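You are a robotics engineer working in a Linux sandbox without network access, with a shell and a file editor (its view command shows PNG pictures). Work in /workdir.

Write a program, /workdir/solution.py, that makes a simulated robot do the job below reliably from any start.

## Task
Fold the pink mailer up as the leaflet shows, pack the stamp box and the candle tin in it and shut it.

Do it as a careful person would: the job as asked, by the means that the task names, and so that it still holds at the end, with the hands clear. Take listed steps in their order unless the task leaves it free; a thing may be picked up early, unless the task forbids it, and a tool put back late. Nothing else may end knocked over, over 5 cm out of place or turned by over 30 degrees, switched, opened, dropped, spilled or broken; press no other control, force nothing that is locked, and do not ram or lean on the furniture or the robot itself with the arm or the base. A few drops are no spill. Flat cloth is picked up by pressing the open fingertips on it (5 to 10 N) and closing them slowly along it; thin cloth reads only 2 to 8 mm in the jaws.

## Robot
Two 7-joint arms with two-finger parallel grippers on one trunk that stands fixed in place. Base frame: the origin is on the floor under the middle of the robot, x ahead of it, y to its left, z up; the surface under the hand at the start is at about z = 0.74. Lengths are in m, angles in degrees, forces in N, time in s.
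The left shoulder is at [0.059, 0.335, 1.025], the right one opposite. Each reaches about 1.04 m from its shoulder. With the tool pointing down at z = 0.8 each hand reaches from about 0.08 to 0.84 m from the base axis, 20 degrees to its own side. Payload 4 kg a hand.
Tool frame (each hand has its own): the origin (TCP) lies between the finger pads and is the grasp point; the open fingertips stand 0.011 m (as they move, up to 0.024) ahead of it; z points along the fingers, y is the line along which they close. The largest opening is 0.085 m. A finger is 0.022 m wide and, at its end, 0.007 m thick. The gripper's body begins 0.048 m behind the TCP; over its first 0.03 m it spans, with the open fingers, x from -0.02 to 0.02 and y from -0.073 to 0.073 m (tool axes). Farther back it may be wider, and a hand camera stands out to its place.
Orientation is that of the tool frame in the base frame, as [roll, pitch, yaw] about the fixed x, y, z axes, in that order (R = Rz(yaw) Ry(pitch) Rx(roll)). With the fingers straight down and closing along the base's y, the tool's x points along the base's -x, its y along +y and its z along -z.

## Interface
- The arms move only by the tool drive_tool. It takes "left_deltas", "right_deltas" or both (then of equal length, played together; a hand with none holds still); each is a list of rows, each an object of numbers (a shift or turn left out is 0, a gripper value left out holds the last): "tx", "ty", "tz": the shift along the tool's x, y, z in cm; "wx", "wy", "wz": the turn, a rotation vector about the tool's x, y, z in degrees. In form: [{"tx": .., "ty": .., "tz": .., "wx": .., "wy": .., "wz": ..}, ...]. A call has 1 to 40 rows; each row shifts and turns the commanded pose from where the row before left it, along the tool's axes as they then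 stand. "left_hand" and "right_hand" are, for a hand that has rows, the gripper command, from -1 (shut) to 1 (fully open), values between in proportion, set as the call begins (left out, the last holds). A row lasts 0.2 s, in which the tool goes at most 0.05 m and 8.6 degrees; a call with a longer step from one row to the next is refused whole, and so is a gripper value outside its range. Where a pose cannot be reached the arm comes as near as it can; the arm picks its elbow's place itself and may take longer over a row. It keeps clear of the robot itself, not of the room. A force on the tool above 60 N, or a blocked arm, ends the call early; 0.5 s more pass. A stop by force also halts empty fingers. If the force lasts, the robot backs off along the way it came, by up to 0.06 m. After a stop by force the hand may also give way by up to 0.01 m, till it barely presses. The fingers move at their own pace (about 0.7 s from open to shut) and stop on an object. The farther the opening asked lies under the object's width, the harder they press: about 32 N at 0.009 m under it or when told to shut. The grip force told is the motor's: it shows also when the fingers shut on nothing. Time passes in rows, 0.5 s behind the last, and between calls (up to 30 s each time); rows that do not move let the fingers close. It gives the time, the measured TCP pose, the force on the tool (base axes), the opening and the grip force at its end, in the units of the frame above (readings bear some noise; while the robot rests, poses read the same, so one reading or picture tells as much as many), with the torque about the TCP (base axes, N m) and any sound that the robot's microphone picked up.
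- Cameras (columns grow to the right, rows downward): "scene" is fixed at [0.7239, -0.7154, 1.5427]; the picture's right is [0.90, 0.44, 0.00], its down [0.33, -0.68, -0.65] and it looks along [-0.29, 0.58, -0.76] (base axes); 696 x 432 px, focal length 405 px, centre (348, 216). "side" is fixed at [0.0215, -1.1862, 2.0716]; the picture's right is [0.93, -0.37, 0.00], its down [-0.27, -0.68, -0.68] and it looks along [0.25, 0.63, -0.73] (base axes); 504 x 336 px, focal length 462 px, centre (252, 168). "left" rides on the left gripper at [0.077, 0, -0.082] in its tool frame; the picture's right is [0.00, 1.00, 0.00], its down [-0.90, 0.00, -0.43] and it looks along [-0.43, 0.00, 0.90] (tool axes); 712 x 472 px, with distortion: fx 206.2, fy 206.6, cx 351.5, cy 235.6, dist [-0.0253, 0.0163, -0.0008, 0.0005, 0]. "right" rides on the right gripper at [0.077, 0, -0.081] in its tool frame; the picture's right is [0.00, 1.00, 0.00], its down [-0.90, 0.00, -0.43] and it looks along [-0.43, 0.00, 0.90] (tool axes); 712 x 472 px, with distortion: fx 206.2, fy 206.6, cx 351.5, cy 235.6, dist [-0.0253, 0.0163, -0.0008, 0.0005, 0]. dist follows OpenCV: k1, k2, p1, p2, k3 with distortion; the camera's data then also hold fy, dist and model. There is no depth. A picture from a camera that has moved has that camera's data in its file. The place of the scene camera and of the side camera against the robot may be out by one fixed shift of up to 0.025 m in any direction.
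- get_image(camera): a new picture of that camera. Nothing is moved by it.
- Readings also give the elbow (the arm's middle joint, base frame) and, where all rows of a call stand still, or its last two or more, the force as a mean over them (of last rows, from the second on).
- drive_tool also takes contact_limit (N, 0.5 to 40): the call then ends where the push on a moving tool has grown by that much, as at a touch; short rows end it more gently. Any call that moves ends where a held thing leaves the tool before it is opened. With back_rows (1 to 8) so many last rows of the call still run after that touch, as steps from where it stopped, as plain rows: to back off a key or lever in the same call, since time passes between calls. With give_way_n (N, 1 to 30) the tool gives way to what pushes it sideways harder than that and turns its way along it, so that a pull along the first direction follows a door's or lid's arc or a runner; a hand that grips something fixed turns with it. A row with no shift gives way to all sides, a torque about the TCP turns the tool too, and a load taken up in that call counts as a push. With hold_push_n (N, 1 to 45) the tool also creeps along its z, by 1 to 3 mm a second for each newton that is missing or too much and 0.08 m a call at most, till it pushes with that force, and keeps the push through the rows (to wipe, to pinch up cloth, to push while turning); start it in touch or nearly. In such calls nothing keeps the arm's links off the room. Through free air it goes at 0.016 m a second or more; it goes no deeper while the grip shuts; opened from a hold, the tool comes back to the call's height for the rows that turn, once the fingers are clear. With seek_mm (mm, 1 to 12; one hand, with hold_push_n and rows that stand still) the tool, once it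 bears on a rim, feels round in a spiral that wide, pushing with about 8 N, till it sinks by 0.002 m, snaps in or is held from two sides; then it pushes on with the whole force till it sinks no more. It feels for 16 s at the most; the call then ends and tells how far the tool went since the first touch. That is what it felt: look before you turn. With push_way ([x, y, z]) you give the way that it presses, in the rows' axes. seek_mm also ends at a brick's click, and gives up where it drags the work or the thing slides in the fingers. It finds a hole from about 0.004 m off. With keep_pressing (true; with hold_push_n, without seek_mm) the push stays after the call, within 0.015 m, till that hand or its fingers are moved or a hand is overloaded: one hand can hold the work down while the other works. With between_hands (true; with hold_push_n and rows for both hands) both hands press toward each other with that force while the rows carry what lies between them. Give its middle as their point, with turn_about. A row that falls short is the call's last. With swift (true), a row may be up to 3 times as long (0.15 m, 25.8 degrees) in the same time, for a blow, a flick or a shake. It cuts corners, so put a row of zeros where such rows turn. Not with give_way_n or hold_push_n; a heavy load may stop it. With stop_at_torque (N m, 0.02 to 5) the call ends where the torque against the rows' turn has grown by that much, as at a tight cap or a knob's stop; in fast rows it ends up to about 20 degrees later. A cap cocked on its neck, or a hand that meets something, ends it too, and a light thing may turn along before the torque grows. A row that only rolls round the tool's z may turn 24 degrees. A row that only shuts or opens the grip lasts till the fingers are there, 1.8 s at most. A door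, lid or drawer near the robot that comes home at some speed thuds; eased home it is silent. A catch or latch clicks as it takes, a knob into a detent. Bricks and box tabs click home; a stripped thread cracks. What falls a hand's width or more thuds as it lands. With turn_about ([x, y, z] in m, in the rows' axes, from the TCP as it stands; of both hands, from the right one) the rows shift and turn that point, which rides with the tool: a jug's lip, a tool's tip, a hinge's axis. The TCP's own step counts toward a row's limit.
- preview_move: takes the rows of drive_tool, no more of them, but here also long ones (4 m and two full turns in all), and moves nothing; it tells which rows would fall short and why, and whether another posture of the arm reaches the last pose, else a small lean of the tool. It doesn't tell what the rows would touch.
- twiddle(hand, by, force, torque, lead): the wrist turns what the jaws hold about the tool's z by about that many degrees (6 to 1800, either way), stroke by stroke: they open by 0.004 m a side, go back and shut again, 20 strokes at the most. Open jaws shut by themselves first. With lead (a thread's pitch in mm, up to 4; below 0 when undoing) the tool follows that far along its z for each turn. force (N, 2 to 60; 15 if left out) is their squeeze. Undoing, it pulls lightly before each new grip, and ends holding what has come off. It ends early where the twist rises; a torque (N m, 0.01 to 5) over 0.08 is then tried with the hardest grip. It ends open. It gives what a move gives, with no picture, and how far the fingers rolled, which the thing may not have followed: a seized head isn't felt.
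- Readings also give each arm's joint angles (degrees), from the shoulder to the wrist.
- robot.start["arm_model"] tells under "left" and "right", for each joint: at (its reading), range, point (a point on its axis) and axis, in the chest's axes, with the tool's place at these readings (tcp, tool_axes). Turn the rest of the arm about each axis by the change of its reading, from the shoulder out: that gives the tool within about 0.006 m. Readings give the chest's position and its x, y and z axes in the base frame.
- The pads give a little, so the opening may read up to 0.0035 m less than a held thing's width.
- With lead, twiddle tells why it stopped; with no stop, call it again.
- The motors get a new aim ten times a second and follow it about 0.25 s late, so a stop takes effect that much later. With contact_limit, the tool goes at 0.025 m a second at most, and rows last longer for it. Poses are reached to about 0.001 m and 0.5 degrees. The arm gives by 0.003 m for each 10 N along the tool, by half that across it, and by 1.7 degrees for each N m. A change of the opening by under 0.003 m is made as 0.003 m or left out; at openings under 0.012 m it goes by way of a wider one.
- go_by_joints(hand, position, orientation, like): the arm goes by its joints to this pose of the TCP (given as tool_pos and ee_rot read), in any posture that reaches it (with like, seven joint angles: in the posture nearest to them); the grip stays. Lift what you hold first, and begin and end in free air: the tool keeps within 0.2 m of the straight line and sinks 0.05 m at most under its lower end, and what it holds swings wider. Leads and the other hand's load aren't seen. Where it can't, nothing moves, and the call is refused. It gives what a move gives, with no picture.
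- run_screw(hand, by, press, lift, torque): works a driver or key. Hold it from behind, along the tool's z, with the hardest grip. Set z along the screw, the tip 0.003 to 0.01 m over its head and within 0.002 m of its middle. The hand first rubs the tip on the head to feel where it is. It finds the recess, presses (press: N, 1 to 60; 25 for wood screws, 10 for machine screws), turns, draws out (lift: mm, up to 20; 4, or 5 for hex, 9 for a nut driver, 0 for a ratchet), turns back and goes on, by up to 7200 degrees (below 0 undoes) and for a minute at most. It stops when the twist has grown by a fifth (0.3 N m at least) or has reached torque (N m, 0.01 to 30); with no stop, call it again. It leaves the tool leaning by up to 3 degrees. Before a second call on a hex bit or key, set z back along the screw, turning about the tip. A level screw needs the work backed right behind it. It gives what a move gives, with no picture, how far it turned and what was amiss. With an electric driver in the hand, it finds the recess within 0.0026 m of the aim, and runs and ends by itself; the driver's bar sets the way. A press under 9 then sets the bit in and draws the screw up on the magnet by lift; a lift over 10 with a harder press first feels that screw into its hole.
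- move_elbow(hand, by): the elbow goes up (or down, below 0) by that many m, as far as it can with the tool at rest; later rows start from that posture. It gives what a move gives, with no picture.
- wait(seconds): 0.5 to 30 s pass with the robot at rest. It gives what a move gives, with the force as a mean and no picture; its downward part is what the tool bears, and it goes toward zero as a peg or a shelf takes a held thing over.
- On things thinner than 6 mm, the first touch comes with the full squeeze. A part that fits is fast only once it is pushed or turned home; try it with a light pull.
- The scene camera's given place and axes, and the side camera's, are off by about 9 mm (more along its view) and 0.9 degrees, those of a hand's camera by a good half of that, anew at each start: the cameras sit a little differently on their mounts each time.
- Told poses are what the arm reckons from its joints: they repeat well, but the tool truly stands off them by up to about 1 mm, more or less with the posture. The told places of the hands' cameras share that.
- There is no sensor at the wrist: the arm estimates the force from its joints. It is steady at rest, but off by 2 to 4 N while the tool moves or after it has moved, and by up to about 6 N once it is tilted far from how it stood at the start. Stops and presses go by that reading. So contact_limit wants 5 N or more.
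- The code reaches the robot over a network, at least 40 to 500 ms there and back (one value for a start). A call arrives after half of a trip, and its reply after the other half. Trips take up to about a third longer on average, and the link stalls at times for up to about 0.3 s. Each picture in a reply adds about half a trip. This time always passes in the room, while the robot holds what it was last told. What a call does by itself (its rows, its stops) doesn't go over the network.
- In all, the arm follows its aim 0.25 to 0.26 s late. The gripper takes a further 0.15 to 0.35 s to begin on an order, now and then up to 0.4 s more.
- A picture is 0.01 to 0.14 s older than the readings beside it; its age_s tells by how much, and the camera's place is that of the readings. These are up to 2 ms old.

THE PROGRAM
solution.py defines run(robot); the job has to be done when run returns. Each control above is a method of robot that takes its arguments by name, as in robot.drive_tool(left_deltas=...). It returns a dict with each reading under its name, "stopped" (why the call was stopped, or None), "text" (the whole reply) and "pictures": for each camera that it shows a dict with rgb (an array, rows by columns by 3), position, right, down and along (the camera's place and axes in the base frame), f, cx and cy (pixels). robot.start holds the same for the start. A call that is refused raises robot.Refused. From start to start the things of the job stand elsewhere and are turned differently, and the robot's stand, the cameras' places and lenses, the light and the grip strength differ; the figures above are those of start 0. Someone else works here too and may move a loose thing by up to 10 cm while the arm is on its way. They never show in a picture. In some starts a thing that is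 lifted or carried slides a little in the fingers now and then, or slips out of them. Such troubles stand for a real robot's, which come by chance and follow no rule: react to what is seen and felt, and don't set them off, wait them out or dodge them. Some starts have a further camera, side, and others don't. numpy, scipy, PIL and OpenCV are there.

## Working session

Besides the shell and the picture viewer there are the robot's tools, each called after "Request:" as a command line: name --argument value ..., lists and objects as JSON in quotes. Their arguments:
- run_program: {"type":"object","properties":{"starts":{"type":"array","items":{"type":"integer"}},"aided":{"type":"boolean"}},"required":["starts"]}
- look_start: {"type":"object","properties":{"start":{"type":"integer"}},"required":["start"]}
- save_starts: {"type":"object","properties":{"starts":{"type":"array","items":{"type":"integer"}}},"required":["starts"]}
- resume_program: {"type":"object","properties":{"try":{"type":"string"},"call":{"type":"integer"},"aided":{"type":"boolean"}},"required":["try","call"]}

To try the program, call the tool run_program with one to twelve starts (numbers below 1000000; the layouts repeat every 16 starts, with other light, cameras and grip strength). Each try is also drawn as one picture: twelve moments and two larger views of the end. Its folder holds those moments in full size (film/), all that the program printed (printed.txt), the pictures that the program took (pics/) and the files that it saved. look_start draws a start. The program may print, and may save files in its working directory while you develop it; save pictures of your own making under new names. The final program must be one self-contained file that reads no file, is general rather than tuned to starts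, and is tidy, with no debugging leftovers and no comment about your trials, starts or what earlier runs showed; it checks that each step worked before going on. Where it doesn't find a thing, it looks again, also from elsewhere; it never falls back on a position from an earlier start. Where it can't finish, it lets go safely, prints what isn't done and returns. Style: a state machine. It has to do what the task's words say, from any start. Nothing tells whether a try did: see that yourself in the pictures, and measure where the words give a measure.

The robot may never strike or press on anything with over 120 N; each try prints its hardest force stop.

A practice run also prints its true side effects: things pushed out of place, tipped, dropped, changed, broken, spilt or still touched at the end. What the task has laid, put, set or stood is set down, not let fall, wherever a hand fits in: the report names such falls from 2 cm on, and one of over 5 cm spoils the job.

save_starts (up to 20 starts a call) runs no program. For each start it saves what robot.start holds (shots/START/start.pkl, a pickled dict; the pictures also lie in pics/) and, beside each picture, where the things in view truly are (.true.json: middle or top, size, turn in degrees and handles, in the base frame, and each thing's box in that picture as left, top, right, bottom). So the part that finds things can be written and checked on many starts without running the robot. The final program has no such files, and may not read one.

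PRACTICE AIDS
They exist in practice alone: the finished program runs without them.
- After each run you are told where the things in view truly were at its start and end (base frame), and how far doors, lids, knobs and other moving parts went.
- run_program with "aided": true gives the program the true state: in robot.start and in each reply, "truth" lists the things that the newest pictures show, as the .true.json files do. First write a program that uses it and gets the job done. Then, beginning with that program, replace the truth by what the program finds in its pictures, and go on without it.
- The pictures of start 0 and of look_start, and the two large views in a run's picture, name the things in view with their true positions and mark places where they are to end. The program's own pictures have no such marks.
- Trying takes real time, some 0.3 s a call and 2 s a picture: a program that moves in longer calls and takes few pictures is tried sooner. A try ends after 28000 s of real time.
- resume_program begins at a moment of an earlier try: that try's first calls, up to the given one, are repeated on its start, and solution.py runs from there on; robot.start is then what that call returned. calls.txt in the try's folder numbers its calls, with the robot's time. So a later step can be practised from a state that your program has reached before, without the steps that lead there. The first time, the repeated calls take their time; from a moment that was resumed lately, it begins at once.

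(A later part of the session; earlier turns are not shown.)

```bash
cd /workdir; sed -n 420,789p src/d_job.py
```

```text
        for _ in range(6):
            hand.glide(at(edge + 7, 6), step=25)
            hand.touch_down(-7)
            table = hand.tip[2]
            hand.move(at(edge - 2, table - 1), step=5)
            hand.stay(3, **hand.pushing(force, -section.outward))
            pivot = reached() - length
            if abs(pivot - crease) < 6:
                hand.move(*map(arc, (5, 10, 15, 20, 25)), **hand.pushing(force, -section.outward))
                lifts += reached() > pivot + length * cosd(25) - 5 and hand.force @ section.outward > 8
            if lifts == 2:
                break
            hand.move(at(edge + 15, 36), step=20, loaded=True)
            hand.glide(at(edge + 12, 20))
        else:
            raise Trouble("the fingers keep slipping off the edge")
        hand.move(arc(35, 1), arc(45, 3, 1), arc(55, 5, 4), arc(70, 6, 15), arc(top, 6, 21),
                  step=8, loaded=True)
        hand.glide(arc(60, 6, 15), arc(35, 20), arc(35, 20, -50), step=15)

    def lift_front_wall(self):
        self.bring_to("front", 1.5)
        self.hold(self.left, (20, 30, 6, 0, 30, 10), 40, pull=(0, -7))
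        self.lift_edge(self.right, Section((0, -1), (-22, 0), 270), FLOOR_Y, WALL, 18, 84)
        self.let_go_of_mailer()

    def lift_inner_wall(self, hand):
        self.bring_to("front", 3)
        self.hold(self.rig.other(hand), (-118, -22, 6, 0, 30, 0), 35, pull=(-6, 0))
        crease = FLOOR_X + WALL + WALL_TOP
        self.lift_edge(hand, Section((1, 0), (0, -22), 0), crease, INNER_WALL, 14, 80)
        self.let_go_of_mailer()

    def lift_flap(self):
        self.bring_to("lid", 1.5)
        self.hold(self.left, (0, 135, 6, 0, 25, -15), 40, pull=(0, 7))
        self.lift_edge(self.right, Section((0, 1), (10, 0), 90), FLOOR_Y + WALL + LID, FLAP, 18, 84)
        self.let_go_of_mailer()

    def pinch_upright(self, hand, section, panel, length, grip_height):
        """Hook a raised end panel with one open finger, stand it up and pinch it."""
        axes, origin = self.mailer.placed()[panel]
        way = axes[:, 1] @ self.rig.frame.axes * hand.mirror
        slope = np.degrees(np.arctan2(way[2], way @ section.outward))
        r, z = hand.from_base(origin) @ section.outward, hand.from_base(origin)[2] - MID_CARD

        def hook(angle, gap, below):
            return section.at(r + (length + gap) * cosd(angle), z + length * sind(angle) - below, 0, 20)

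        self.home(hand, section.heading)
        above = hook(slope, 10, -60)
        hand.glide(shifted(above, 0, 0, max(0, 200 - above[2])), above, opening=40)
        hand.glide(hook(slope, 10, 14), step=25)
        if slope < 60:
            hand.move(hook(slope, -2, 14), hook(60, -1, 16), hook(80, 0, 22), step=8)
        hand.move(section.at(r, z + grip_height), step=10)
        hand.grip(0)
        if hand.width < 0.3:
            raise Trouble(f"the {panel} was missed")

    def raise_back_wall(self):
        """Carry lid and back wall up by the flap and well over, so that they stay up."""
        hand, section = self.right, Section((0, 1), (-20, 0), 0)

        def arc(angle):
            radius = WALL + LID - 1
            return section.at(FLOOR_Y + radius * cosd(angle), MID_CARD + radius * sind(angle) + 29)

        self.bring_to("lid", 2.5)
        self.hold_outer_wall(self.left)
        self.pinch_upright(hand, section, "flap", FLAP, 30)
        angles = (10, 20, 35, 50, 65, 80, 95, 110, 125, 137)
        hand.move(*(arc(angle) for angle in angles if angle > self.mailer["back wall"]), step=14)
        self.rig.wait(3)
        hand.move(*map(arc, (120, 105, 90, 74)), step=20)
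        hand.grip(30)
        hand.glide(shifted(arc(74), 0, 0, 50))

    def overfold_back_wall(self):
        """Card springs back, so a crease is held far beyond the angle at which it is to rest."""
        hand, section = self.right, Section((0, 1), (-30, 0), 90)

        def push(angle, gap=0):
            return behind_wall(section, angle, np.clip(128 - angle, 0, 38), gap)

        self.hold_outer_wall(self.left)
        self.home(hand, 0)
        behind = push(70, 28)
        beside = shifted(behind, 260)
        hand.glide((230, 90, 240, 0, 0, 0), (230, 100, 110, 90, 0, 20), beside, behind, opening=0)
        hand.move(*map(push, (70, 85, 100, 115, 130, 140, 150, 157)), step=10)
        self.rig.wait(8)
        hand.move(*map(push, (140, 120, 100, 85)), behind, step=14)
        hand.glide(beside, (230, 80, 140, 90, 0, 0))

    def overfold_front_wall(self):
        hand, section = self.right, Section((0, -1), (-30, 0), 270)
        push = partial(behind_wall, section)
        self.bring_to("box", 2)
        self.hold_outer_wall(self.left)
        self.home(hand, 270)
        angle = min(self.mailer["front wall"], 70)
        start = section.at(FLOOR_Y + WALL * cosd(angle) + 9, WALL * sind(angle) - 11, 0, -FINGER_HALF_WIDTH)
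        hand.glide((150, -130, 140, 270, 0, 0), shifted(start, 0, -2, 70), opening=0)
        hand.glide(start, step=25)
        hand.move(*map(push, (70, 90, 110, 120, 130, 140, 150, 157)), step=10)
        self.rig.wait(8)
        hand.move(*map(push, (130, 110, 90, 70)), step=14)
        hand.glide(section.at(90, 110))

    def fold_ear(self, hand, end):
        push = partial(behind_ear, end)
        self.bring_to("box", 3)
        if hand.holding:
            self.let_go(hand)
        self.hold_outer_wall(self.rig.other(hand))
        start = push(EAR_TRACKS[end][0][0])
        self.home(hand, start[3])
        if end > 0:
            hand.glide(shifted(start, 110, -20, 130, 0, -20, -13), shifted(start, 50, 0, 50), opening=0)
        else:
            hand.glide(shifted(start, 60, 0, 130), shifted(start, 0, 0, 40), opening=0)
        hand.glide(start, step=25)
        hand.move(*map(push, (*range(-15, 151, 15), 160)), step=10)
        self.rig.wait(8)
        hand.move(*map(push, (140, 120, 100, 80)), step=14)
        hand.glide(shifted(push(80), 20, 0, 25), shifted(push(80), 100, -10, 130, 0, -20))

    def straighten_walls(self):
        """Folding the ears leaves both walls leaning out; push them upright again."""
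        hand = self.right

        def at(y, z):
            return (35, y, z, 270, 0, 0)

        if hand.holding:
            self.let_go(hand)
        self.hold_outer_wall(self.left)
        self.home(hand, 270)
        hand.glide(at(-92, 200), at(-92, 110), opening=0)
        hand.glide(at(-92, 48), step=25)
        hand.move(at(-62, 48), step=8)
        self.rig.wait(2)
        hand.glide(at(-85, 48), at(-85, 100), at(0, 250), at(120, 250), at(120, 192))
        hand.move(at(52, 192), step=12)
        self.rig.wait(2)
        hand.glide(at(90, 192), at(90, 250), (180, 0, 250, 270, 0, 0), step=20)

    def steady_for_side(self, hand):
        other = self.rig.other(hand)
        if hand.holding:
            self.let_go(hand)
        if f"{other.name} outer wall" in self.locked:
            self.hold_side(other)
        else:
            self.hold_outer_wall(other)

    def raise_side_wall(self, hand):
        section = Section((1, 0), (0, -5), 270)

        def arc(angle):
            radius = WALL + WALL_TOP - 0.5
            return section.at(FLOOR_X + radius * cosd(angle), MID_CARD + radius * sind(angle) + 33)

        self.steady_for_side(hand)
        self.pinch_upright(hand, section, f"{hand.name} inner wall", INNER_WALL, 34)
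        angles = (10, 20, 30, 45, 60, 75, 88)
        hand.move(*(arc(angle) for angle in angles if angle > self.mailer[f"{hand.name} outer wall"]),
                  step=10)
        self.rig.wait(3)
        hand.move(arc(70), arc(50), step=14)
        hand.grip(30)
        hand.glide(shifted(arc(50), 0, 0, 50))

    def roll_side_wall(self, hand):
        """One finger rolls the inner wall over and down while the other backs the outer wall."""
        wide = 46

        def at(x, z, opening=wide):
            return (x + opening / 2, 24, z + 5, 270, 0, -34)

        def over(angle):
            return at(EAR_X + 6.5 - 42 * sind(angle), WALL + 2 + 42 * cosd(angle))

        self.steady_for_side(hand)
        self.home(hand, 270)
        hand.glide(at(195, 170), at(195, 92), opening=wide)
        hand.move(at(160, 96), at(130, 102), at(100, 106), step=14)
        hand.move(*map(over, (15, 30, 45, 60, 75)), at(97 - wide, 66), step=10)
        hand.move(at(97 - wide, 24), step=8)
        for opening in (34, 22):
            hand.move(*[at(96 - opening, 22, opening)] * 3, opening=opening)
        hand.move(*[at(EAR_X, 20, 0)] * 6, opening=0)
        self.rig.clicks = 0
        for _ in range(14):
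            hand.stay(12, **hand.pushing(44))
            if self.rig.clicks:
                hand.stay(6, **hand.pushing(44))
                hand.stay(14, opening=16, **hand.pushing(40))
                break
        self.let_go(hand)

    # ------------------------------------------------------------------------ packing

    def is_packed(self, item, least_x=-65):
        """Look into the mailer: the item lies on its floor, at least this far to the right."""
        hand = min(self.hands, key=lambda hand: hand.tip[0])
        for _ in range(2):
            hand.rise(200)
            if abs(hand.pose()[3] - 270) > 20:
                self.home(hand, 270)
            hand.glide(INSIDE_LOOK, opening=0)
            view = self.view(hand)
            if (self.locate_mailer([view], ())
                    and locate_inside(item, view, self.mailer.frame, self.stamp if item is self.tin else None)):
                return self.mailer.frame.from_base(item.frame.origin)[0] > least_x
            self.look()
        return False

    def pack(self, item, width, x):
        """Carry an item round the wings and set it on the floor at this X."""
        self.let_go_of_mailer()
        self.look()
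        hand = self.right if item["y"] < self.mailer["y"] else self.left
        pose = self.pick(hand, item, width, [-12])
        x *= hand.side

        def at(x, y, above):
            return (x, y, pose[2] + above, 270, 0, -12)

        hand.move(shifted(pose, 0, 0, 15), at(240, -30, 15), at(160, -20, 15), at(150, -15, 85),
                  at(100, -10, 85), at(x, 4, 85), step=30)
        hand.glide(at(x, 4, 70))
        self.set_down(hand, pose[2] - 4, 7)

    def shove_stamp_box(self):
        """The open fingers cannot set the box near a wall, so it is pushed there."""
        hand = self.right

        def at(x, z):
            return (x, 4, z, 270, 0, -12)

        start = hand.from_base(self.stamp.frame.origin)[0] - STAMP_WIDTH / 2 - 16
        hand.glide(at(start, 100), opening=0)
        hand.touch_down(12, 8, 5)
        hand.move(at(17, 12), step=8)
        hand.glide(at(11, 12), at(11, 120), step=25)

    # ------------------------------------------------------------------------ shutting

    def fold_flap(self):
        """Pinch the flap from the side and twist it forward."""
        hand = self.right

        def at(angle, x=55):
            return (x, FLOOR_Y + 1 - 32 * sind(angle), WALL + MID_CARD + LID + 32 * cosd(angle), angle, 90, 0)

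        self.hold_side(self.left)
        self.home(hand, 0)
        hand.glide((260, 0, 240, 0, 0, 0), at(0, 200), at(0, 120), opening=30)
        hand.glide(at(0), step=20)
        hand.grip(0)
        hand.move(*map(at, range(0, 126, 25)), *map(at, (100, 80, 65)))
        hand.grip(30)
        hand.glide(at(65, 170), (240, 0, 220, 0, 0, 0))

    def fold_wing(self, hand):
        """Sweep a wing round with one finger, then squeeze it against the lid like pliers."""
        wide = 46

        def at(x, y, opening=wide):
            return (x, y + opening / 2, 125, 180, 90, 0)

        def arc(angle):
            return at(LID_X + 40 * cosd(angle) + MID_CARD * sind(angle), FLOOR_Y + 7.5 - 40 * sind(angle))

        if hand.holding:
            self.let_go(hand)
            self.look()
        self.hold_side(self.rig.other(hand))
        self.home(hand, 0)
        hand.glide((260, 0, 240, 0, 0, 0), (200, 52, 200, 0, 90, 0), shifted(at(190, 72), 0, 0, 60),
                   at(190, 72), opening=wide)
        hand.glide(at(120, 72))
        hand.move(*map(arc, range(0, 91, 15)), at(62, 60 - wide), at(48, 57 - wide), step=10)
        for opening in (30, 18):
            hand.move(*[at(48, 55 - opening, opening)] * 3, opening=opening)
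        self.rig.wait(8)
        hand.move(*[at(48, 57 - wide)] * 4, opening=wide)
        hand.glide(at(100, 60 - wide), at(190, 60 - wide), step=20)
        hand.glide((240, -40, 220, 180, 0, 0))

    def shut_lid(self):
        """Bring the lid down with the flap held under, then press it home."""
        hand, wide = self.left, 46
        self.let_go_of_mailer()
        self.look()
        self.hold(self.right, (97, 10, WALL + 3, 0, 22, 0), 30)
        self.home(hand, 0)
        start = astride_lid(0, 110, -20, wide)
        hand.glide((240, 0, 260, 0, 0, 0), shifted(start, 0, 5, 100), shifted(start, 0, 5, 50), opening=wide)
        hand.move(shifted(start, 0, 3, 20), start,
                  *(astride_lid(lid, 112, 0.9 * lid - 20, wide) for lid in (15, 30, 45, 55, 60, 64)), step=8)
        hand.move(*(rear_finger_on_lid(lid, tilt, wide) for lid, tilt in ((66, 25), (72, 10), (80, 0), (92, -8))),
                  step=8)
        self.rig.wait(3)
        hand.glide(shifted(hand.pose(), 0, 0, 70), step=10)
        self.let_go_of_mailer()
        self.rig.wait(5)

    def recover(self):
        """After trouble: put down what is carried, let go and draw both hands back."""
        for hand in self.hands:
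            hand.resync()
            if hand.load and hand.read("grip_force") > 3:
                self.set_down(hand, 0, 7)
            if hand.load:
                self.unload(hand)
            if hand.holding or hand.pose()[2] < 190 or hand.width > 0.3:
                self.let_go(hand)


# ---------------------------------------------------------------------------- the state machine

State = namedtuple("State", "goal act reached")
TRIES = 3
HOLD_N, HOLD_W = 30, 66


def states_of(job):
    """The states in their order, each with its move and the check that lets the next begin."""
    stamp, tin, right, left = job.stamp, job.tin, job.right, job.left

    def folded(crease, least, usual, **more):
        return partial(job.has_folded, {crease: (least, usual), **more})

    yield State("find the things", job.survey, lambda: job.table_edge is not None)
    for item, width in ((stamp, STAMP_WIDTH), (tin, TIN_WIDTH)):
        yield State(f"put the {item.name} aside", partial(job.put_aside, item, width),
                    partial(job.is_aside, item))
    yield State("lay the blank square", partial(job.bring_to, "front"), partial(job.lies_at, "front"))
    yield State("lift the front wall", job.lift_front_wall, folded("front wall", 25, 43))
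    for hand in (right, left):
        yield State(f"lift the {hand.name} inner wall", partial(job.lift_inner_wall, hand),
                    folded(f"{hand.name} inner wall", 20, 35))
    yield State("lift the flap", job.lift_flap, folded("flap", 25, 45))
    yield State("raise the back wall", job.raise_back_wall, folded("back wall", 60, 73, flap=(-30, 10)))
    yield State("overfold the back wall", job.overfold_back_wall, folded("back wall", 80, 87))
    yield State("overfold the front wall", job.overfold_front_wall, folded("front wall", 80, 89))
    for hand in (left, right):
        for end, name in ((1, "back"), (-1, "front")):
            yield State(f"fold the {hand.name} {name} ear", partial(job.fold_ear, hand, end),
                        folded(f"{hand.name} {name} ear", 82, 91))
    yield State("straighten the walls", job.straighten_walls,
                folded("front wall", 85, 89, **{"back wall": (85, 88)}))
    for hand in (right, left):
        yield State(f"raise the {hand.name} side wall", partial(job.raise_side_wall, hand),
                    folded(f"{hand.name} outer wall", 35, 46, **{f"{hand.name} inner wall": (0, 27)}))
        yield State(f"roll the {hand.name} side wall", partial(job.roll_side_wall, hand),
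                    partial(job.has_latched, hand))
    yield State("pack the stamp box", partial(job.pack, stamp, STAMP_WIDTH, 15),
                partial(job.is_packed, stamp))
    yield State("shove the stamp box", job.shove_stamp_box, partial(job.is_packed, stamp, 42))
    yield State("pack the candle tin", partial(job.pack, tin, TIN_WIDTH, -19),
                partial(job.is_packed, tin))
    yield State("fold the flap", job.fold_flap, folded("flap", 50, 62))
    for hand in (right, left):
        yield State(f"fold the {hand.name} wing", partial(job.fold_wing, hand),
                    folded(f"{hand.name} wing", 85, 92))
    yield State("shut the lid", job.shut_lid, folded("lid", 84, 89, flap=(70, 91)))
```

```bash
cd /workdir; cat src/c_vision.py; cat dev/hooks.py; cat dev/mk dev/s dev/l dev/t; ls runs | tail -30
```

```text
# ---------------------------------------------------------------------------- the things

CARD = 2.6
FLOOR_X, FLOOR_Y = 93.3, 51.5       # the creases round the floor
WALL, WALL_TOP, INNER_WALL = 63.0, 7.0, 61.0
EAR_X, LID_X, LID, FLAP = 90.0, 82.0, 100.0, 56.5
STAMP_LENGTH, STAMP_WIDTH, STAMP_HEIGHT = 75.0, 48.0, 22.0
TIN_WIDTH, TIN_HEIGHT = 56.0, 27.0


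def unit(vectors):
    return vectors / np.linalg.norm(vectors, axis=-1, keepdims=True)


class Panel:
    """A flat convex piece.  Its own y runs away from the crease that joins it to its parent."""

    def __init__(self, outline, parent=None, at=(0, 0), turn=0.0):
        self.parent, self.at, self.turn = parent, np.array([*at, 0.0]), rot_z(turn)
        self.corners = np.array(outline, float)
        sides = np.roll(self.corners, -1, axis=0) - self.corners
        self.normals = unit(sides[:, ::-1] * [1, -1])
        self.normals *= np.sign(self.normals[0] @ (self.corners[0] - self.corners.mean(0)))
        self.offsets = (self.normals * self.corners).sum(1)
        counts = np.ceil(np.linalg.norm(sides, axis=1) / 6).astype(int)
        self.rim = np.vstack([corner + np.outer((np.arange(count) + 0.5) / count, side)
                              for corner, side, count in zip(self.corners, sides, counts)])
        self.outward = np.repeat(self.normals, counts, axis=0)

    def covers(self, points, margin=0.0):
        return (points[:, :2] @ self.normals.T - self.offsets).max(1) < margin


def strip(half_width, end, start=0.0):
    return [(-half_width, start), (half_width, start), (half_width, end), (-half_width, end)]


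def mailer_panels():
    ear = np.array([(3, 0), (60.5, 0), (59.5, 21), (45, 47), (3, 47)])
    wing = np.array([(0, 0), (7.5, 18), (21, 36), (45, 54), (75, 54), (93.5, 0)])
    flap = np.array([(77.5, 0), (77.5, 37), (73, 48), (66, 54), (57, FLAP)])
    flap = np.vstack([flap, flap[::-1] * [-1, 1]])
    panels = {"floor": Panel(strip(FLOOR_X, FLOOR_Y, -FLOOR_Y)),
              "front wall": Panel(strip(EAR_X, WALL), "floor", (0, -FLOOR_Y), 180),
              "back wall": Panel(strip(EAR_X, WALL), "floor", (0, FLOOR_Y)),
              "lid": Panel(strip(LID_X, LID), "back wall", (0, WALL)),
              "flap": Panel(flap, "lid", (0, LID))}
    for name, side in (("right", 1), ("left", -1)):
        outer, top = f"{name} outer wall", f"{name} wall top"
        panels.update({
            outer: Panel(strip(52.5, WALL), "floor", (side * FLOOR_X, 0), -90 * side),
            top: Panel(strip(49, WALL_TOP), outer, (0, WALL)),
            f"{name} inner wall": Panel(strip(47, INNER_WALL), top, (0, WALL_TOP)),
            f"{name} front ear": Panel(ear * [side, 1], "front wall", (-side * EAR_X, 0), 90 * side),
            f"{name} back ear": Panel(ear * [-side, 1], "back wall", (side * EAR_X, 0), -90 * side),
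            f"{name} wing": Panel(wing * [-side, 1], "lid", (side * LID_X, 0), -90 * side)})
    return panels


def stamp_panels():
    x, y = STAMP_LENGTH / 2, STAMP_WIDTH / 2
    panels = {"top": Panel(strip(x, y, -y))}
    for turn, at, half in ((0, (0, y), x), (90, (-x, 0), y), (180, (0, -y), x), (270, (x, 0), y)):
        panels[f"side {turn}"] = Panel(strip(half, STAMP_HEIGHT), "top", at, turn)
    return panels


def tin_panels():
    angles = np.arange(0, 360, 10)
    return {"top": Panel(TIN_WIDTH / 2 * np.c_[cosd(angles), sind(angles)])}


class Thing:
    """A tree of panels, with its place and the angle of each crease in state."""

    def __init__(self, name, panels, colour, level, thickness=0.0, creases=0.0):
        self.name, self.panels, self.colour, self.thickness = name, panels, colour, thickness
        self.creases = [key for key, panel in panels.items() if panel.parent]
        self.state = dict.fromkeys(self.creases, creases)
        self.state.update(x=0.0, y=0.0, z=NOMINAL_TABLE_Z, yaw=0.0)
        self.level = level
        self.owner = np.repeat(list(panels), [len(panel.rim) for panel in panels.values()])

    def __getitem__(self, key):
        return self.state[key]

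    @property
    def frame(self):
        return Frame(self["x"], self["y"], self["z"], self["yaw"])

    def placed(self):
        """Axes and origin of every panel in the base frame."""
        frames = {}
        for name, panel in self.panels.items():
            if panel.parent:
                axes, origin = frames[panel.parent]
                frames[name] = axes @ panel.turn @ rot_x(self[name]), origin + axes @ panel.at
            else:
                frames[name] = self.frame.axes, self.frame.origin + UP * self.level
        return frames

    def rims(self, eye, inset=0.0):
        """Points round each panel's face that is turned to the eye, with outward and normal."""
        parts = []
        for panel, (axes, origin) in zip(self.panels.values(), self.placed().values()):
            normal = axes[:, 2] * np.sign((eye - origin) @ axes[:, 2])
            outward = panel.outward @ axes[:, :2].T
            points = origin + panel.rim @ axes[:, :2].T + normal * self.thickness / 2
            parts.append((points - inset * outward, outward, np.tile(normal, (len(points), 1))))
        return map(np.vstack, zip(*parts))

    def first_hit(self, eye, points):
        """Where each ray first meets another panel, in parts of the way to its point."""
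        nearest = np.full(len(points), np.inf)
        for name, (axes, origin) in self.placed().items():
            start, rays = (eye - origin) @ axes, (points - eye) @ axes
            share = (np.sign(start[2]) * self.thickness / 2 - start[2]) / (rays[:, 2] + 1e-9)
            hit = self.panels[name].covers(start + rays * share[:, None], self.thickness / 2)
            nearest = np.where(hit & (share > 0) & (self.owner != name),
                               np.minimum(nearest, share), nearest)
        return nearest

    def edges(self, view):
        """The rim points at which the thing's colour ends in this view.

        Gives their numbers, the points, and steps of one pixel across and along the edge.
        Against more card, an edge shows only where its pale cut face is turned to the eye.
        """
        eye = view.eye
        points, outward, normal = self.rims(eye)
        sight = unit(points - eye)
        pixel = np.linalg.norm(points - eye, axis=1, keepdims=True) / view.focal
        along = np.cross(normal, outward)
        across = unit(np.cross(sight, along))
        across *= np.sign((across * outward).sum(1, keepdims=True)) * pixel
        cut_face = -(sight * outward).sum(1) * self.thickness / pixel[:, 0] > 0.8
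        behind = self.first_hit(eye, points + 3 * across)
        usable = ((self.first_hit(eye, points - 2 * across) > 1)
                  & (np.isinf(behind) | (cut_face & (behind > 1.04)))
                  & ((sight * normal).sum(1) < -0.1))
        return np.flatnonzero(usable), points[usable], across[usable], (along * pixel)[usable]


# ---------------------------------------------------------------------------- seeing

MOUNT_SPREAD = (5, 5, 5, 0.5, 0.5, 0.5)


class View:
    """A picture of a hand camera as colour maps: 1 on a thing, 0 off it, NaN where dark.

    mount holds how far the camera sits off its told place: a shift and a turn.
    """

    def __init__(self, picture, mount):
        self.picture, self.mount, self.focal = picture, mount, picture["f"]
        self.position = np.array(picture["position"]) * 1000
        self.axes = np.array([picture[key] for key in ("right", "down", "along")])
        red, green, blue = cv2.split(picture["rgb"].astype(np.float32) + 8)
        pink, warm = np.log(red * blue / green ** 2), np.log(red / blue)
        wood = (green > 110) & (warm > 0.33) & (pink < 0)
        if wood.sum() > 1000:
            pink, warm = pink - np.median(pink[wood]), warm - np.median(warm[wood])
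        else:
            pink, warm = pink + 0.17, warm - 0.46
        card = np.clip(pink / 0.48, -0.1, 1.1)
        pale = np.clip(-warm / 0.3, 0, 1) * np.clip(1.4 - 1.8 * card, 0, 1)
        dark = np.maximum(red, green) < 70
        table = (warm > -0.14) | (card > 0.6)
        self.maps = {name: np.where(dark, np.nan, values).astype(np.float32)
                     for name, values in (("pink", card), ("pale", pale), ("table", table))}

    @property
    def eye(self):
        return self.position + np.array([self.mount[i] for i in range(3)]) @ self.axes

    def camera_axes(self):
        turn = Rotation.from_rotvec([self.mount[i] for i in range(3, 6)], degrees=True)
        return turn.as_matrix() @ self.axes

    def project(self, points):
        local = (points - self.eye) @ self.camera_axes().T
        x, y = (np.clip(local[..., i] / np.maximum(local[..., 2], 1e-3), -3, 3) for i in (0, 1))
        k1, k2, p1, p2, k3 = self.picture.get("dist", np.zeros(5))
        r2 = x * x + y * y
        radial = 1 + r2 * (k1 + r2 * (k2 + r2 * k3))
        column = x * radial + 2 * p1 * x * y + p2 * (r2 + 2 * x * x)
        row = y * radial + 2 * p2 * x * y + p1 * (r2 + 2 * y * y)
        return (column * self.focal + self.picture["cx"],
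                row * self.picture.get("fy", self.focal) + self.picture["cy"])

    def sample(self, colour, points):
        """A colour map read at a grid of points in the base frame."""
        column, row = (values.astype(np.float32) for values in self.project(points))
        return cv2.remap(self.maps[colour], column, row, cv2.INTER_LINEAR, borderValue=np.nan)


def search(thing, views, reach, step, turns):
    """Move the thing to that place nearby where its outline stands out best in the views."""
    line = np.arange(-reach, reach + 1, step)
    shifts = np.array([(x, y, 0.0) for x in line for y in line])
    scores = np.zeros((len(turns), len(shifts)))
    origin = thing.frame.origin
    for view in views:
        numbers = thing.edges(view)[0]
        if not len(numbers):
            continue
        numbers = numbers[::len(numbers) // 70 + 1]
        sides = [next(thing.rims(view.eye, inset))[numbers] - origin for inset in (6, -6)]
        for score, turn in zip(scores, turns):
            inside, outside = (view.sample(thing.colour, origin + shifts[:, None] + side @ rot_z(turn).T)
                               for side in sides)
            score += np.nansum(inside - np.maximum(outside, 0.2), axis=1)
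    turn, shift = np.unravel_index(scores.argmax(), scores.shape)
    for key, change in zip(("x", "y", "yaw"), (*shifts[shift, :2], turns[turn])):
        thing.state[key] += change


def edge_drops(thing, view, reach):
    """How sharply the colour falls off across each edge, at half pixels up to reach from it."""
    numbers, points, across, along = thing.edges(view)
    offsets = np.arange(-reach - 1.5, reach + 1.6, 0.5)
    if not len(numbers):
        return numbers, points, across, along, offsets[3:-3], np.zeros((0, len(offsets) - 6))
    lines = points[:, None] + offsets[:, None] * across[:, None]
    colour = np.mean([view.sample(thing.colour, lines + shift * along[:, None])
                      for shift in (-1.5, 0, 1.5)], axis=0)
    drops = (colour[:, :-6] - colour[:, 6:]) * (colour[:, :-6] > 0.55)
    return numbers, points, across, along, offsets[3:-3], drops


def find_edges(thing, view, reach):
    """Rim points whose edge was found, the planes of sight through them, and the share found."""
    numbers, points, across, along, offsets, drops = edge_drops(thing, view, reach)
    in_sight = ~np.isnan(drops[:, np.abs(offsets) <= 1.5]).any(1)
    drops = np.nan_to_num(drops)
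    peak = (drops * np.exp(-(offsets / (reach + 2)) ** 2)).argmax(1)
    height = drops[np.arange(len(peak)), peak]
    near = np.abs(offsets - offsets[peak, None]) <= 2
    weights = np.maximum(drops - 0.5 * height[:, None], 0) * near + 1e-9
    found = points + across * (weights @ offsets / weights.sum(1))[:, None]
    planes = unit(np.cross(found - view.eye, along)) @ view.camera_axes().T
    good = in_sight & (height > 0.3)
    return numbers[good], planes[good], int(in_sight.sum())


def fit(thing, views, spreads, reaches, mounts=(), tolerance=1.5):
    """Adjust the values named in spreads until the thing's edges lie on those in the views.

    Gives the number of rim points that then match and the number that are in sight.
    """
    unknowns = [(thing.state, key, spread) for key, spread in spreads.items()]
    unknowns += [(mount, *entry) for mount in mounts for entry in enumerate(MOUNT_SPREAD)]
    prior = np.array([values[key] for values, key, _ in unknowns])
    stiffness = np.array([spread for *_, spread in unknowns], float) ** -2

    def misses(found):
        parts = []
        for view, (numbers, planes, _) in zip(views, found):
            points, _, _ = thing.rims(view.eye)
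            sight = unit(points[numbers] - view.eye) @ view.camera_axes().T
            parts.append((sight * planes).sum(1) * view.focal)
        return np.concatenate(parts)

    for reach in reaches:
        found = [find_edges(thing, view, reach) for view in views]
        miss = misses(found)
        slopes = np.zeros((len(miss), len(unknowns)))
        for column, (values, key, _) in enumerate(unknowns):
            values[key] += 0.01
            slopes[:, column] = (misses(found) - miss) / 0.01
            values[key] -= 0.01
        away = np.array([values[key] for values, key, _ in unknowns]) - prior
        change = np.zeros(len(unknowns))
        for _ in range(6):
            weights = 1 / (1 + ((miss + slopes @ change) / (reach / 3)) ** 2) ** 2
            change = -np.linalg.solve(slopes.T * weights @ slopes + np.diag(stiffness),
                                      slopes.T * weights @ miss + stiffness * away)
        for (values, key, _), amount in zip(unknowns, change):
            values[key] += amount
    return int((np.abs(misses(found)) < tolerance).sum()), sum(count for *_, count in found)


def scan(thing, views, crease, expected):
    """Set a crease to the angle at which the edges match best; a tie goes to the expected one."""
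    angles = np.arange(-20.0, 131, 4)
    scores = -np.minimum(np.abs(angles - expected), 20) / 20
    for number, thing.state[crease] in enumerate(angles):
        for view in views:
            drops = edge_drops(thing, view, 2)[-1]
            scores[number] += np.nansum(np.clip(drops.max(1), 0, 0.6) - 0.25)
    thing.state[crease] = angles[scores.argmax()]


def mean_map(views, colour, grid):
    seen = np.array([view.sample(colour, grid) for view in views])
    return np.nansum(seen, axis=0) / np.maximum(np.isfinite(seen).sum(0), 1)


def pale_spots(item, views, reach):
    """The places round an item's last one at which something small and pale shows on the table."""
    line = np.arange(-reach - 60.0, reach + 61, 5)
    grid = item.frame.origin + np.dstack([*np.meshgrid(line, line), np.full((len(line),) * 2, item.level)])
    pale = mean_map(views, "pale", grid)
    spot = cv2.GaussianBlur(pale, None, 3) - 1.5 * cv2.GaussianBlur(pale, None, 10)
    on_table = cv2.GaussianBlur(mean_map(views, "table", grid), None, 14) > 0.3
    peaks = (spot == cv2.dilate(spot, np.ones((9, 9)))) & (spot > 0.1)
    return grid[peaks][np.argsort(-(spot + on_table)[peaks])[:14], :2]


def locate_item(item, views, reach):
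    """Look for the stamp box or the tin this far round its last place."""
    last = dict(item.state)
    is_round = not item.creases
    turns = [0] if is_round else np.arange(-90, 90, 10)
    spreads = dict(x=20, y=20) if is_round else dict(x=20, y=20, yaw=15)
    best, best_score = last, 0
    for x, y in pale_spots(item, views, reach):
        item.state.update(x=x, y=y)
        search(item, views, 16, 4, turns)
        matched, in_sight = fit(item, views, spreads, (8, 6, 4, 3, 3), tolerance=2.3)
        score = matched - 0.6 * in_sight - 6
        if score > best_score:
            best, best_score = dict(item.state), score
    item.state.update(best)
    return best is not last


def locate_inside(item, view, frame, beside=None):
    """Look for an item on the mailer's floor, where shade hides its edges, by its whole top."""
    def grid(half_x, half_y):
        x, y = np.meshgrid(np.arange(-half_x, half_x + 1, 2.0), np.arange(-half_y, half_y + 1, 2.0))
        return np.dstack([x, y, np.full(x.shape, CARD + item.level)])

    def top(thing, points, margin=0.0):
        return thing.panels["top"].covers(points.reshape(-1, 3), margin).reshape(points.shape[:2])

    floor, patch = frame.to_base(grid(88, 48)), grid(50, 50)
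    pale = np.nan_to_num(view.sample("pale", floor))
    if beside:
        pale[top(beside, beside.frame.from_base(floor), 2)] = 0
    best_score = 0.5
    for turn in range(0, 180, 6) if item.creases else [0]:
        face = top(item, patch @ rot_z(turn))
        kernel = (1.5 * face - 0.5 * top(item, patch @ rot_z(turn), 6)) / face.sum()
        scores = cv2.filter2D(pale, -1, kernel, borderType=cv2.BORDER_CONSTANT)
        if scores.max() > best_score:
            best_score = scores.max()
            x, y, _ = floor.reshape(-1, 3)[scores.argmax()]
            item.state.update(x=x, y=y, yaw=frame.yaw + turn)
    return best_score > 0.5


def measure_table(views, level, items):
    """The x of the table's near edge, and of the foot of what stands behind the mailer."""
    xs, ys = np.arange(100.0, 1000, 4), np.arange(-280.0, 281, 8)
    grid = np.stack([*np.meshgrid(xs, ys), np.full((len(ys), len(xs)), level)], axis=-1)
    bare = mean_map(views, "table", grid) > 0.4
    for item in items:
        bare |= np.linalg.norm(grid - item.frame.origin, axis=-1) < 70
    bare = cv2.morphologyEx(bare.astype(np.uint8), cv2.MORPH_CLOSE, np.ones((3, 3)))
    near = np.argmax(bare.mean(0) > 0.6)
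    blocked = (1 - bare).sum(0) * (xs > xs[near] + 300)
    return xs[near], xs[np.argmax(blocked >= 5)] if blocked.max() >= 5 else xs[-1]


# ======== dev hooks ========
import pickle, time as _time, traceback, os
np.set_printoptions(precision=1,suppress=True,linewidth=220)
LOG=open('log.txt','w')
def log(*a): print(*a,file=LOG,flush=True)
SHORT={'front wall':'F','back wall':'B','lid':'Lid','tuck flap':'T','left front ear':'lfe','right front ear':'rfe','left back ear':'lbe','right back ear':'rbe','left outer wall':'lo','right outer wall':'ro','left wall top':'lt','right wall top':'rt','left inner wall':'li','right inner wall':'ri','left lid wing':'lw','right lid wing':'rw'}
MINE={k:k.replace('tuck ','').replace('lid wing','wing') for k in SHORT}
class Spy:
    def __init__(s,r):
        s.r=r; s.start=r.start; s.Refused=r.Refused; s.n=N0; s.T={}; s.pics=[]; s.last=r.start; s.job=None; s.note(r.start); s.calls=open('trace.txt','w')
    def note(s,r):
        s.seen={t['name']:t for t in r.get('truth',[])}; s.T.update(s.seen)
    def angles(s):
        T=s.seen
        return ' '.join(f"{v}={T['pink mailer '+k]['now']:.0f}" for k,v in SHORT.items() if 'pink mailer '+k in T and abs(T['pink mailer '+k]['now'])>1.5)
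    def compare(s):
        j=s.job; m=j.mailer; T=s.seen; o=f"at {m['x']:.0f},{m['y']:.0f},{m['yaw']:.1f}"
        if 'pink mailer' in T:
            t=T['pink mailer']; o+=f" err {m['x']-t['centre'][0]*1000:.0f},{m['y']-t['centre'][1]*1000:.0f},{wrap(m['yaw']-t['yaw']):.1f}"+(f" TILT {t['tilt']}" if t['tilt'] else '')
        for k,v in SHORT.items():
            a=m[MINE[k]]; t=T.get('pink mailer '+k,{}).get('now')
            if abs(a)>4 or (t is not None and abs(t)>3): o+=f" {v}={a:.0f}"+('' if t is None else f"/{t:.0f}"+('!' if abs(a-t)>8 else ''))
        return o
    def item(s,it):
        t=s.seen.get(it.name); o=f"{it.name} {it['x']:.0f},{it['y']:.0f} in box {s.job.mailer.frame.from_base(it.frame.origin)[:2].round()}"
        return o+(f" err {it['x']-t['centre'][0]*1000:.0f},{it['y']-t['centre'][1]*1000:.0f},{wrap(it['yaw']-t['yaw'],180)*(it is s.job.stamp):.0f} z{t['centre'][2]*1000:.0f} tilt{t['tilt']}" if t else '')
    def __getattr__(s,name):
        def f(**k):
            s.n+=1
            r=getattr(s.r,name)(**k); s.note(r)
            if name=='get_image':
                s.pics.append(dict(n=s.n,cam=k['camera'],truth=dict(s.seen),state=dict(s.job.mailer.state),locked=set(s.job.locked)))
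                print(f"[{s.n}] pic {k['camera']}",file=s.calls,flush=True)
            else:
                s.last=r; st=[x.name for x in traceback.extract_stack() if x.filename.endswith('solution.py')]
                hs=[h for h in('left','right') if h+'_deltas' in k or k.get('hand')==h]; m=s.seen.get('pink mailer'); rig=s.job.rig; o=''
                if not hs: hs=[h for h in('left','right')]
                for h in hs:
                    H=getattr(rig,h); keep=rig.reading; rig.reading=r; o+=f" {h[0]}:{H.tip.round().astype(int)} F{H.force.round().astype(int)} w{H.width:.1f}"+(f" g{r[h+'_grip_force']:.0f}" if H.width>20 and r[h+'_grip_force']>2 else '')+f" j{np.round(r[h+'_joint angles']).astype(int)}".replace('  ',' ').replace('  ',' '); rig.reading=keep
                at=m and f"{rig.frame.from_base(np.array(m['centre'])*1000)[:2].round().astype(int)} {wrap(m['yaw']-rig.frame.yaw):.0f} {m['tilt'] or ''}"
                snd=[t for t in r['text'].split('\n') if 'heard' in t]
                print(f"[{s.n}] {r['time']:.0f}s {'>'.join(x for x in st[-6:-1] if x not in('call','move','glide','f','run','dev_run','stay'))}{o} | {s.angles()} | {at} {r['stopped'] or ''} {snd or ''}",file=s.calls,flush=True)
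            return r
        return f
def snapshot(job):
    return dict(things=[dict(t.state) for t in (job.mailer,job.stamp,job.tin)],mounts=[dict(m) for m in job.mounts.values()],locked=sorted(job.locked),edge=job.table_edge,obstacle=job.obstacle,hands=[(h.opening,h.holding) for h in job.hands])
def restore(job,S):
    for t,v in zip((job.mailer,job.stamp,job.tin),S['things']): t.state.update(v)
    for m,v in zip(job.mounts.values(),S['mounts']): m.update({int(k):x for k,x in v.items()})
    job.locked.update(S['locked']); job.table_edge=S['edge']; job.obstacle=S['obstacle']
    for h,v in zip(job.hands,S['hands']): h.opening,h.holding=v
    job.face_mailer()
_fit=fit; LASTFIT=[None]
def fit(*a,**k):
    LASTFIT[0]=_fit(*a,**k); return LASTFIT[0]
_lm=Job.locate_mailer
def _lm2(job,views,creases):
    r=_lm(job,views,creases); s=job.rig.robot; log(f"   [{s.n}] look {len(views)} {LASTFIT[0]} {'' if r else 'FAILED '}{s.compare()}"); return r
Job.locate_mailer=_lm2
_li=locate_item; SPY=[]
def locate_item(item,views,reach):
    r=_li(item,views,reach); s=SPY[0]; log(f"   [{s.n}] item {'' if r else 'FAILED '}{s.item(item)}"); return r
_lin=locate_inside
def locate_inside(item,*a):
    r=_lin(item,*a); s=SPY[0]; log(f"   [{s.n}] inside {'' if r else 'FAILED '}{s.item(item)}"); return r
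def dev_run(robot,first=None,last=None,S=None,tries=TRIES):
    import json
    spy=Spy(robot); SPY[:]=[spy]; job=Job(spy); spy.job=job; states=list(states_of(job)); snaps={}
    names=[s.goal for s in states]; i=0
    if S: restore(job,S); i=first
    fails=0
    try:
        while i<len(states):
            st=states[i]; snaps[spy.n]=dict(snapshot(job),i=i,goal=st.goal); json.dump(snaps,open('snaps.json','w'))
            log(f"[{spy.n}] {job.rig.reading['time']:.0f}s STATE {i} {st.goal}")
            try:
                try: st.act()
                except Trouble as e:
                    log(f'   [{spy.n}] TROUBLE',e)
                    if tries==1: break
                    job.recover()
                ok=st.reached()
                if not ok: log('   NOT REACHED')
            except Trouble as e:
                log(f'   [{spy.n}] TROUBLE2',e); ok=False
            if i==0: log('   table',job.table_edge,job.obstacle,job.mailer['z'],spy.compare())
            if ok:
                if st.goal==last: break
                i+=1; fails=0
            else:
                fails+=1
                if fails>=tries: log('GAVE UP'); break
        else: log('ALL DONE',job.rig.reading['time'],spy.compare())
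        snaps[spy.n]=dict(snapshot(job),i=i+1,goal='end'); json.dump(snaps,open('snaps.json','w'))
    except Exception:
        log(traceback.format_exc())
    pickle.dump(dict(pics=spy.pics,mounts=snapshot(job)['mounts']),open('data.pkl','wb'))
#!/usr/bin/env python3
"""dev/mk [last=goal] [tries=n] [from=RUN:CALL]"""
import sys,json,glob,py_compile
A=dict(a.split('=',1) for a in sys.argv[1:]); W='/workdir/'
s=''.join(open(W+f'src/{f}.py').read().rstrip('\n')+'\n\n\n' for f in('a_head','b_arms','c_vision','d_job'))
S=None; n=0
if 'from' in A:
    r,n=A['from'].split(':'); S=json.load(open(W+f'runs/{r}/snaps.json')); S=S[max((k for k in S if int(k)<=int(n)),key=int)]; print(S['goal'])
s+=f'N0={n}\n'+open(W+'dev/hooks.py').read()
if 'exp' in A:
    s+=f"\nS={S!r}\ndef run(robot):\n    spy=Spy(robot); SPY[:]=[spy]; job=Job(spy); spy.job=job; restore(job,S); R,L=job.hands; rig=job.rig\n    exp(job,R,L,rig,spy)\n"+open(A['exp']).read()
else: s+=f"\ndef run(robot):\n    dev_run(robot,{int(A.get('state',S['i'])) if S else None},{A.get('last')!r},{S!r},{A.get('tries',2)})\n"
open(W+'solution.py','w').write(s); py_compile.compile(W+'solution.py',doraise=True)
#!/bin/bash
# dev/s RUN : only what went wrong
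for d in /workdir/runs/$1_start*; do echo "== $(basename $d): $(grep -m1 table $d/log.txt | cut -c4-70)"; awk '/STATE/{st=$0; next} /TROUBLE|NOT REACHED|FAILED|Traceback|Error/{if(st!="")print st; st=""; if($0~/NOT REACHED/)print prev; print} /GAVE UP|ALL DONE/{print} {prev=$0}' $d/log.txt | sed 's/^ *//; s/ look / /; s/STATE //' | cut -c1-${2:-190}; done
#!/bin/bash
# dev/l RUN [first state] [width]
for d in /workdir/runs/$1_start*; do echo "== $d"; sed -n "/STATE ${2:-0} /,\$p" $d/log.txt | sed 's/^ *//; s/ look / /; s/STATE //' | cut -c1-${3:-170}; done
#!/bin/bash
# dev/t RUN START from to [width]
awk -F'[][]' -v a=$3 -v b=$4 '$2>=a && $2<=b' /workdir/runs/$1_start$2/trace.txt | sed 's/\[ */[/g; s/  */ /g; s/the force on the tool changed.*/(contact)/' | cut -c1-${5:-200}
037_start0
037_start1
037_start4
038_start0
038_start1
038_start4
039_start0
040_start1
041_start1
042_start1
043_start1
044_start0
044_start10
044_start11
044_start2
044_start3
044_start5
044_start6
044_start7
044_start8
044_start9
045_start108
045_start109
045_start110
045_start111
045_start112
045_start113
045_start116
045_start120
045_start122
```

```bash
cd /workdir; sed -n '/STATE 8 /,$p' runs/045_start108/log.txt | cut -c1-200 | head -70
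```

```text
[309] 603s STATE 8 raise the back wall
   [316] look 1 (231, 245) at 374,-37,-90.2 err -1,-2,-0.2 F=44/44 T=46 li=36/34 ri=31/33
   [328] look 1 (178, 192) at 374,-36,-90.3 err -1,-1,-0.3 F=44/44 B=73/73 li=36/34 ri=31/33
[328] 647s STATE 9 overfold the back wall
   [338] look 1 (149, 170) at 374,-36,-90.3 err -1,-1,-0.3 F=44/44 B=87/88 lbe=1/-13! rbe=-14 li=36/34 ri=31/33
[338] 684s STATE 10 overfold the front wall
   [348] look 2 (326, 365) at 375,-35,-90.5 err 0,-0,-0.5 F=45 B=88 lbe=-14/-13 rbe=-15/-13 ro=4 li=35/34 ri=29/33
   [364] look 2 (466, 482) at 486,-2,-90.1 err -0,-2,-0.1 F=44/44 B=81 lbe=-12 rbe=-13 li=36/34 ri=34/33
   [371] look 1 (166, 182) at 485,-2,-90.0 err -1,-2,-0.0 F=44/44 B=81/82 lbe=-14/-13 rbe=-14 li=36/34 ri=31/33
   [384] look 1 (207, 219) at 504,10,-83.8 err -0,-1,0.2 F=81/83 B=82/82 lbe=-12/-13 rbe=-15 li=36/34 ri=35/33
[384] 781s STATE 11 fold the left back ear
   [404] look 1 (139, 155) at 505,11,-83.7 err 1,-0,0.3 F=83/83 B=82/82 lbe=-14 rbe=-15/-13 li=34 ri=35/33
   [417] look 1 (145, 161) at 505,11,-83.6 err 1,0,-0.6 F=83/83 B=81/81 lbe=95 rbe=-15/-13 li=35 ri=35/33
[417] 859s STATE 12 fold the left front ear
   [430] look 1 (196, 206) at 502,10,-83.6 err -2,-1,-0.6 F=77/76 B=80/81 lfe=90/91 lbe=94 rbe=-14/-13 li=36/34 ri=35/33 lw=4/0
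[430] 912s STATE 13 fold the right back ear
   [448] look 1 (157, 169) at 503,10,-83.8 err -0,-1,-0.8 F=76/76 B=80/81 lfe=90/91 lbe=91/94 rbe=-14 li=36/34 ri=30
   [461] look 1 (167, 189) at 503,9,-83.9 err -0,-2,0.1 F=76/76 B=80/80 lfe=90/91 lbe=88/94 rbe=90 li=36/34 ri=29
[461] 988s STATE 14 fold the right front ear
   [474] look 1 (194, 200) at 501,10,-83.8 err -2,-1,0.2 F=77/77 B=79/80 lfe=95/91 rfe=92/92 lbe=94/94 rbe=89 li=36/34 ri=30/33
[474] 1040s STATE 15 straighten the walls
   [484] look 1 (217, 224) at 502,10,-83.7 err -1,-1,0.3 F=66/83! B=87/88 lfe=95/91 rfe=90/92 lbe=93/94 rbe=89 li=36/34 ri=30/33
   [488] look 3 (614, 635) at 502,10,-83.7 err -1,-1,0.3 F=83/83 B=88/88 lfe=93/91 rfe=92/92 lbe=94/94 rbe=89 li=37/34 ri=30
   NOT REACHED
[488] 1069s STATE 15 straighten the walls
   [498] look 1 (216, 225) at 501,9,-83.7 err -2,-2,0.3 F=66/83! B=87/88 lfe=95/91 rfe=91/92 lbe=94/94 rbe=89 li=37/34 ri=31/33
   [502] look 3 (615, 640) at 502,10,-83.7 err -1,-1,0.3 F=83/83 B=88/88 lfe=93/91 rfe=92/92 lbe=95/94 rbe=89 li=37/34 ri=31
   NOT REACHED
[502] 1101s STATE 15 straighten the walls
   [512] look 1 (216, 224) at 501,10,-83.6 err -2,-1,0.4 F=66/83! B=87/88 lfe=95/91 rfe=91/92 lbe=93/94 rbe=89 li=37/34 ri=31/33
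   [516] look 3 (608, 634) at 502,10,-83.7 err -1,-1,0.3 F=83/83 B=88/88 lfe=93/91 rfe=92/92 lbe=94/94 rbe=89 li=37/34 ri=31
   NOT REACHED
GAVE UP
```

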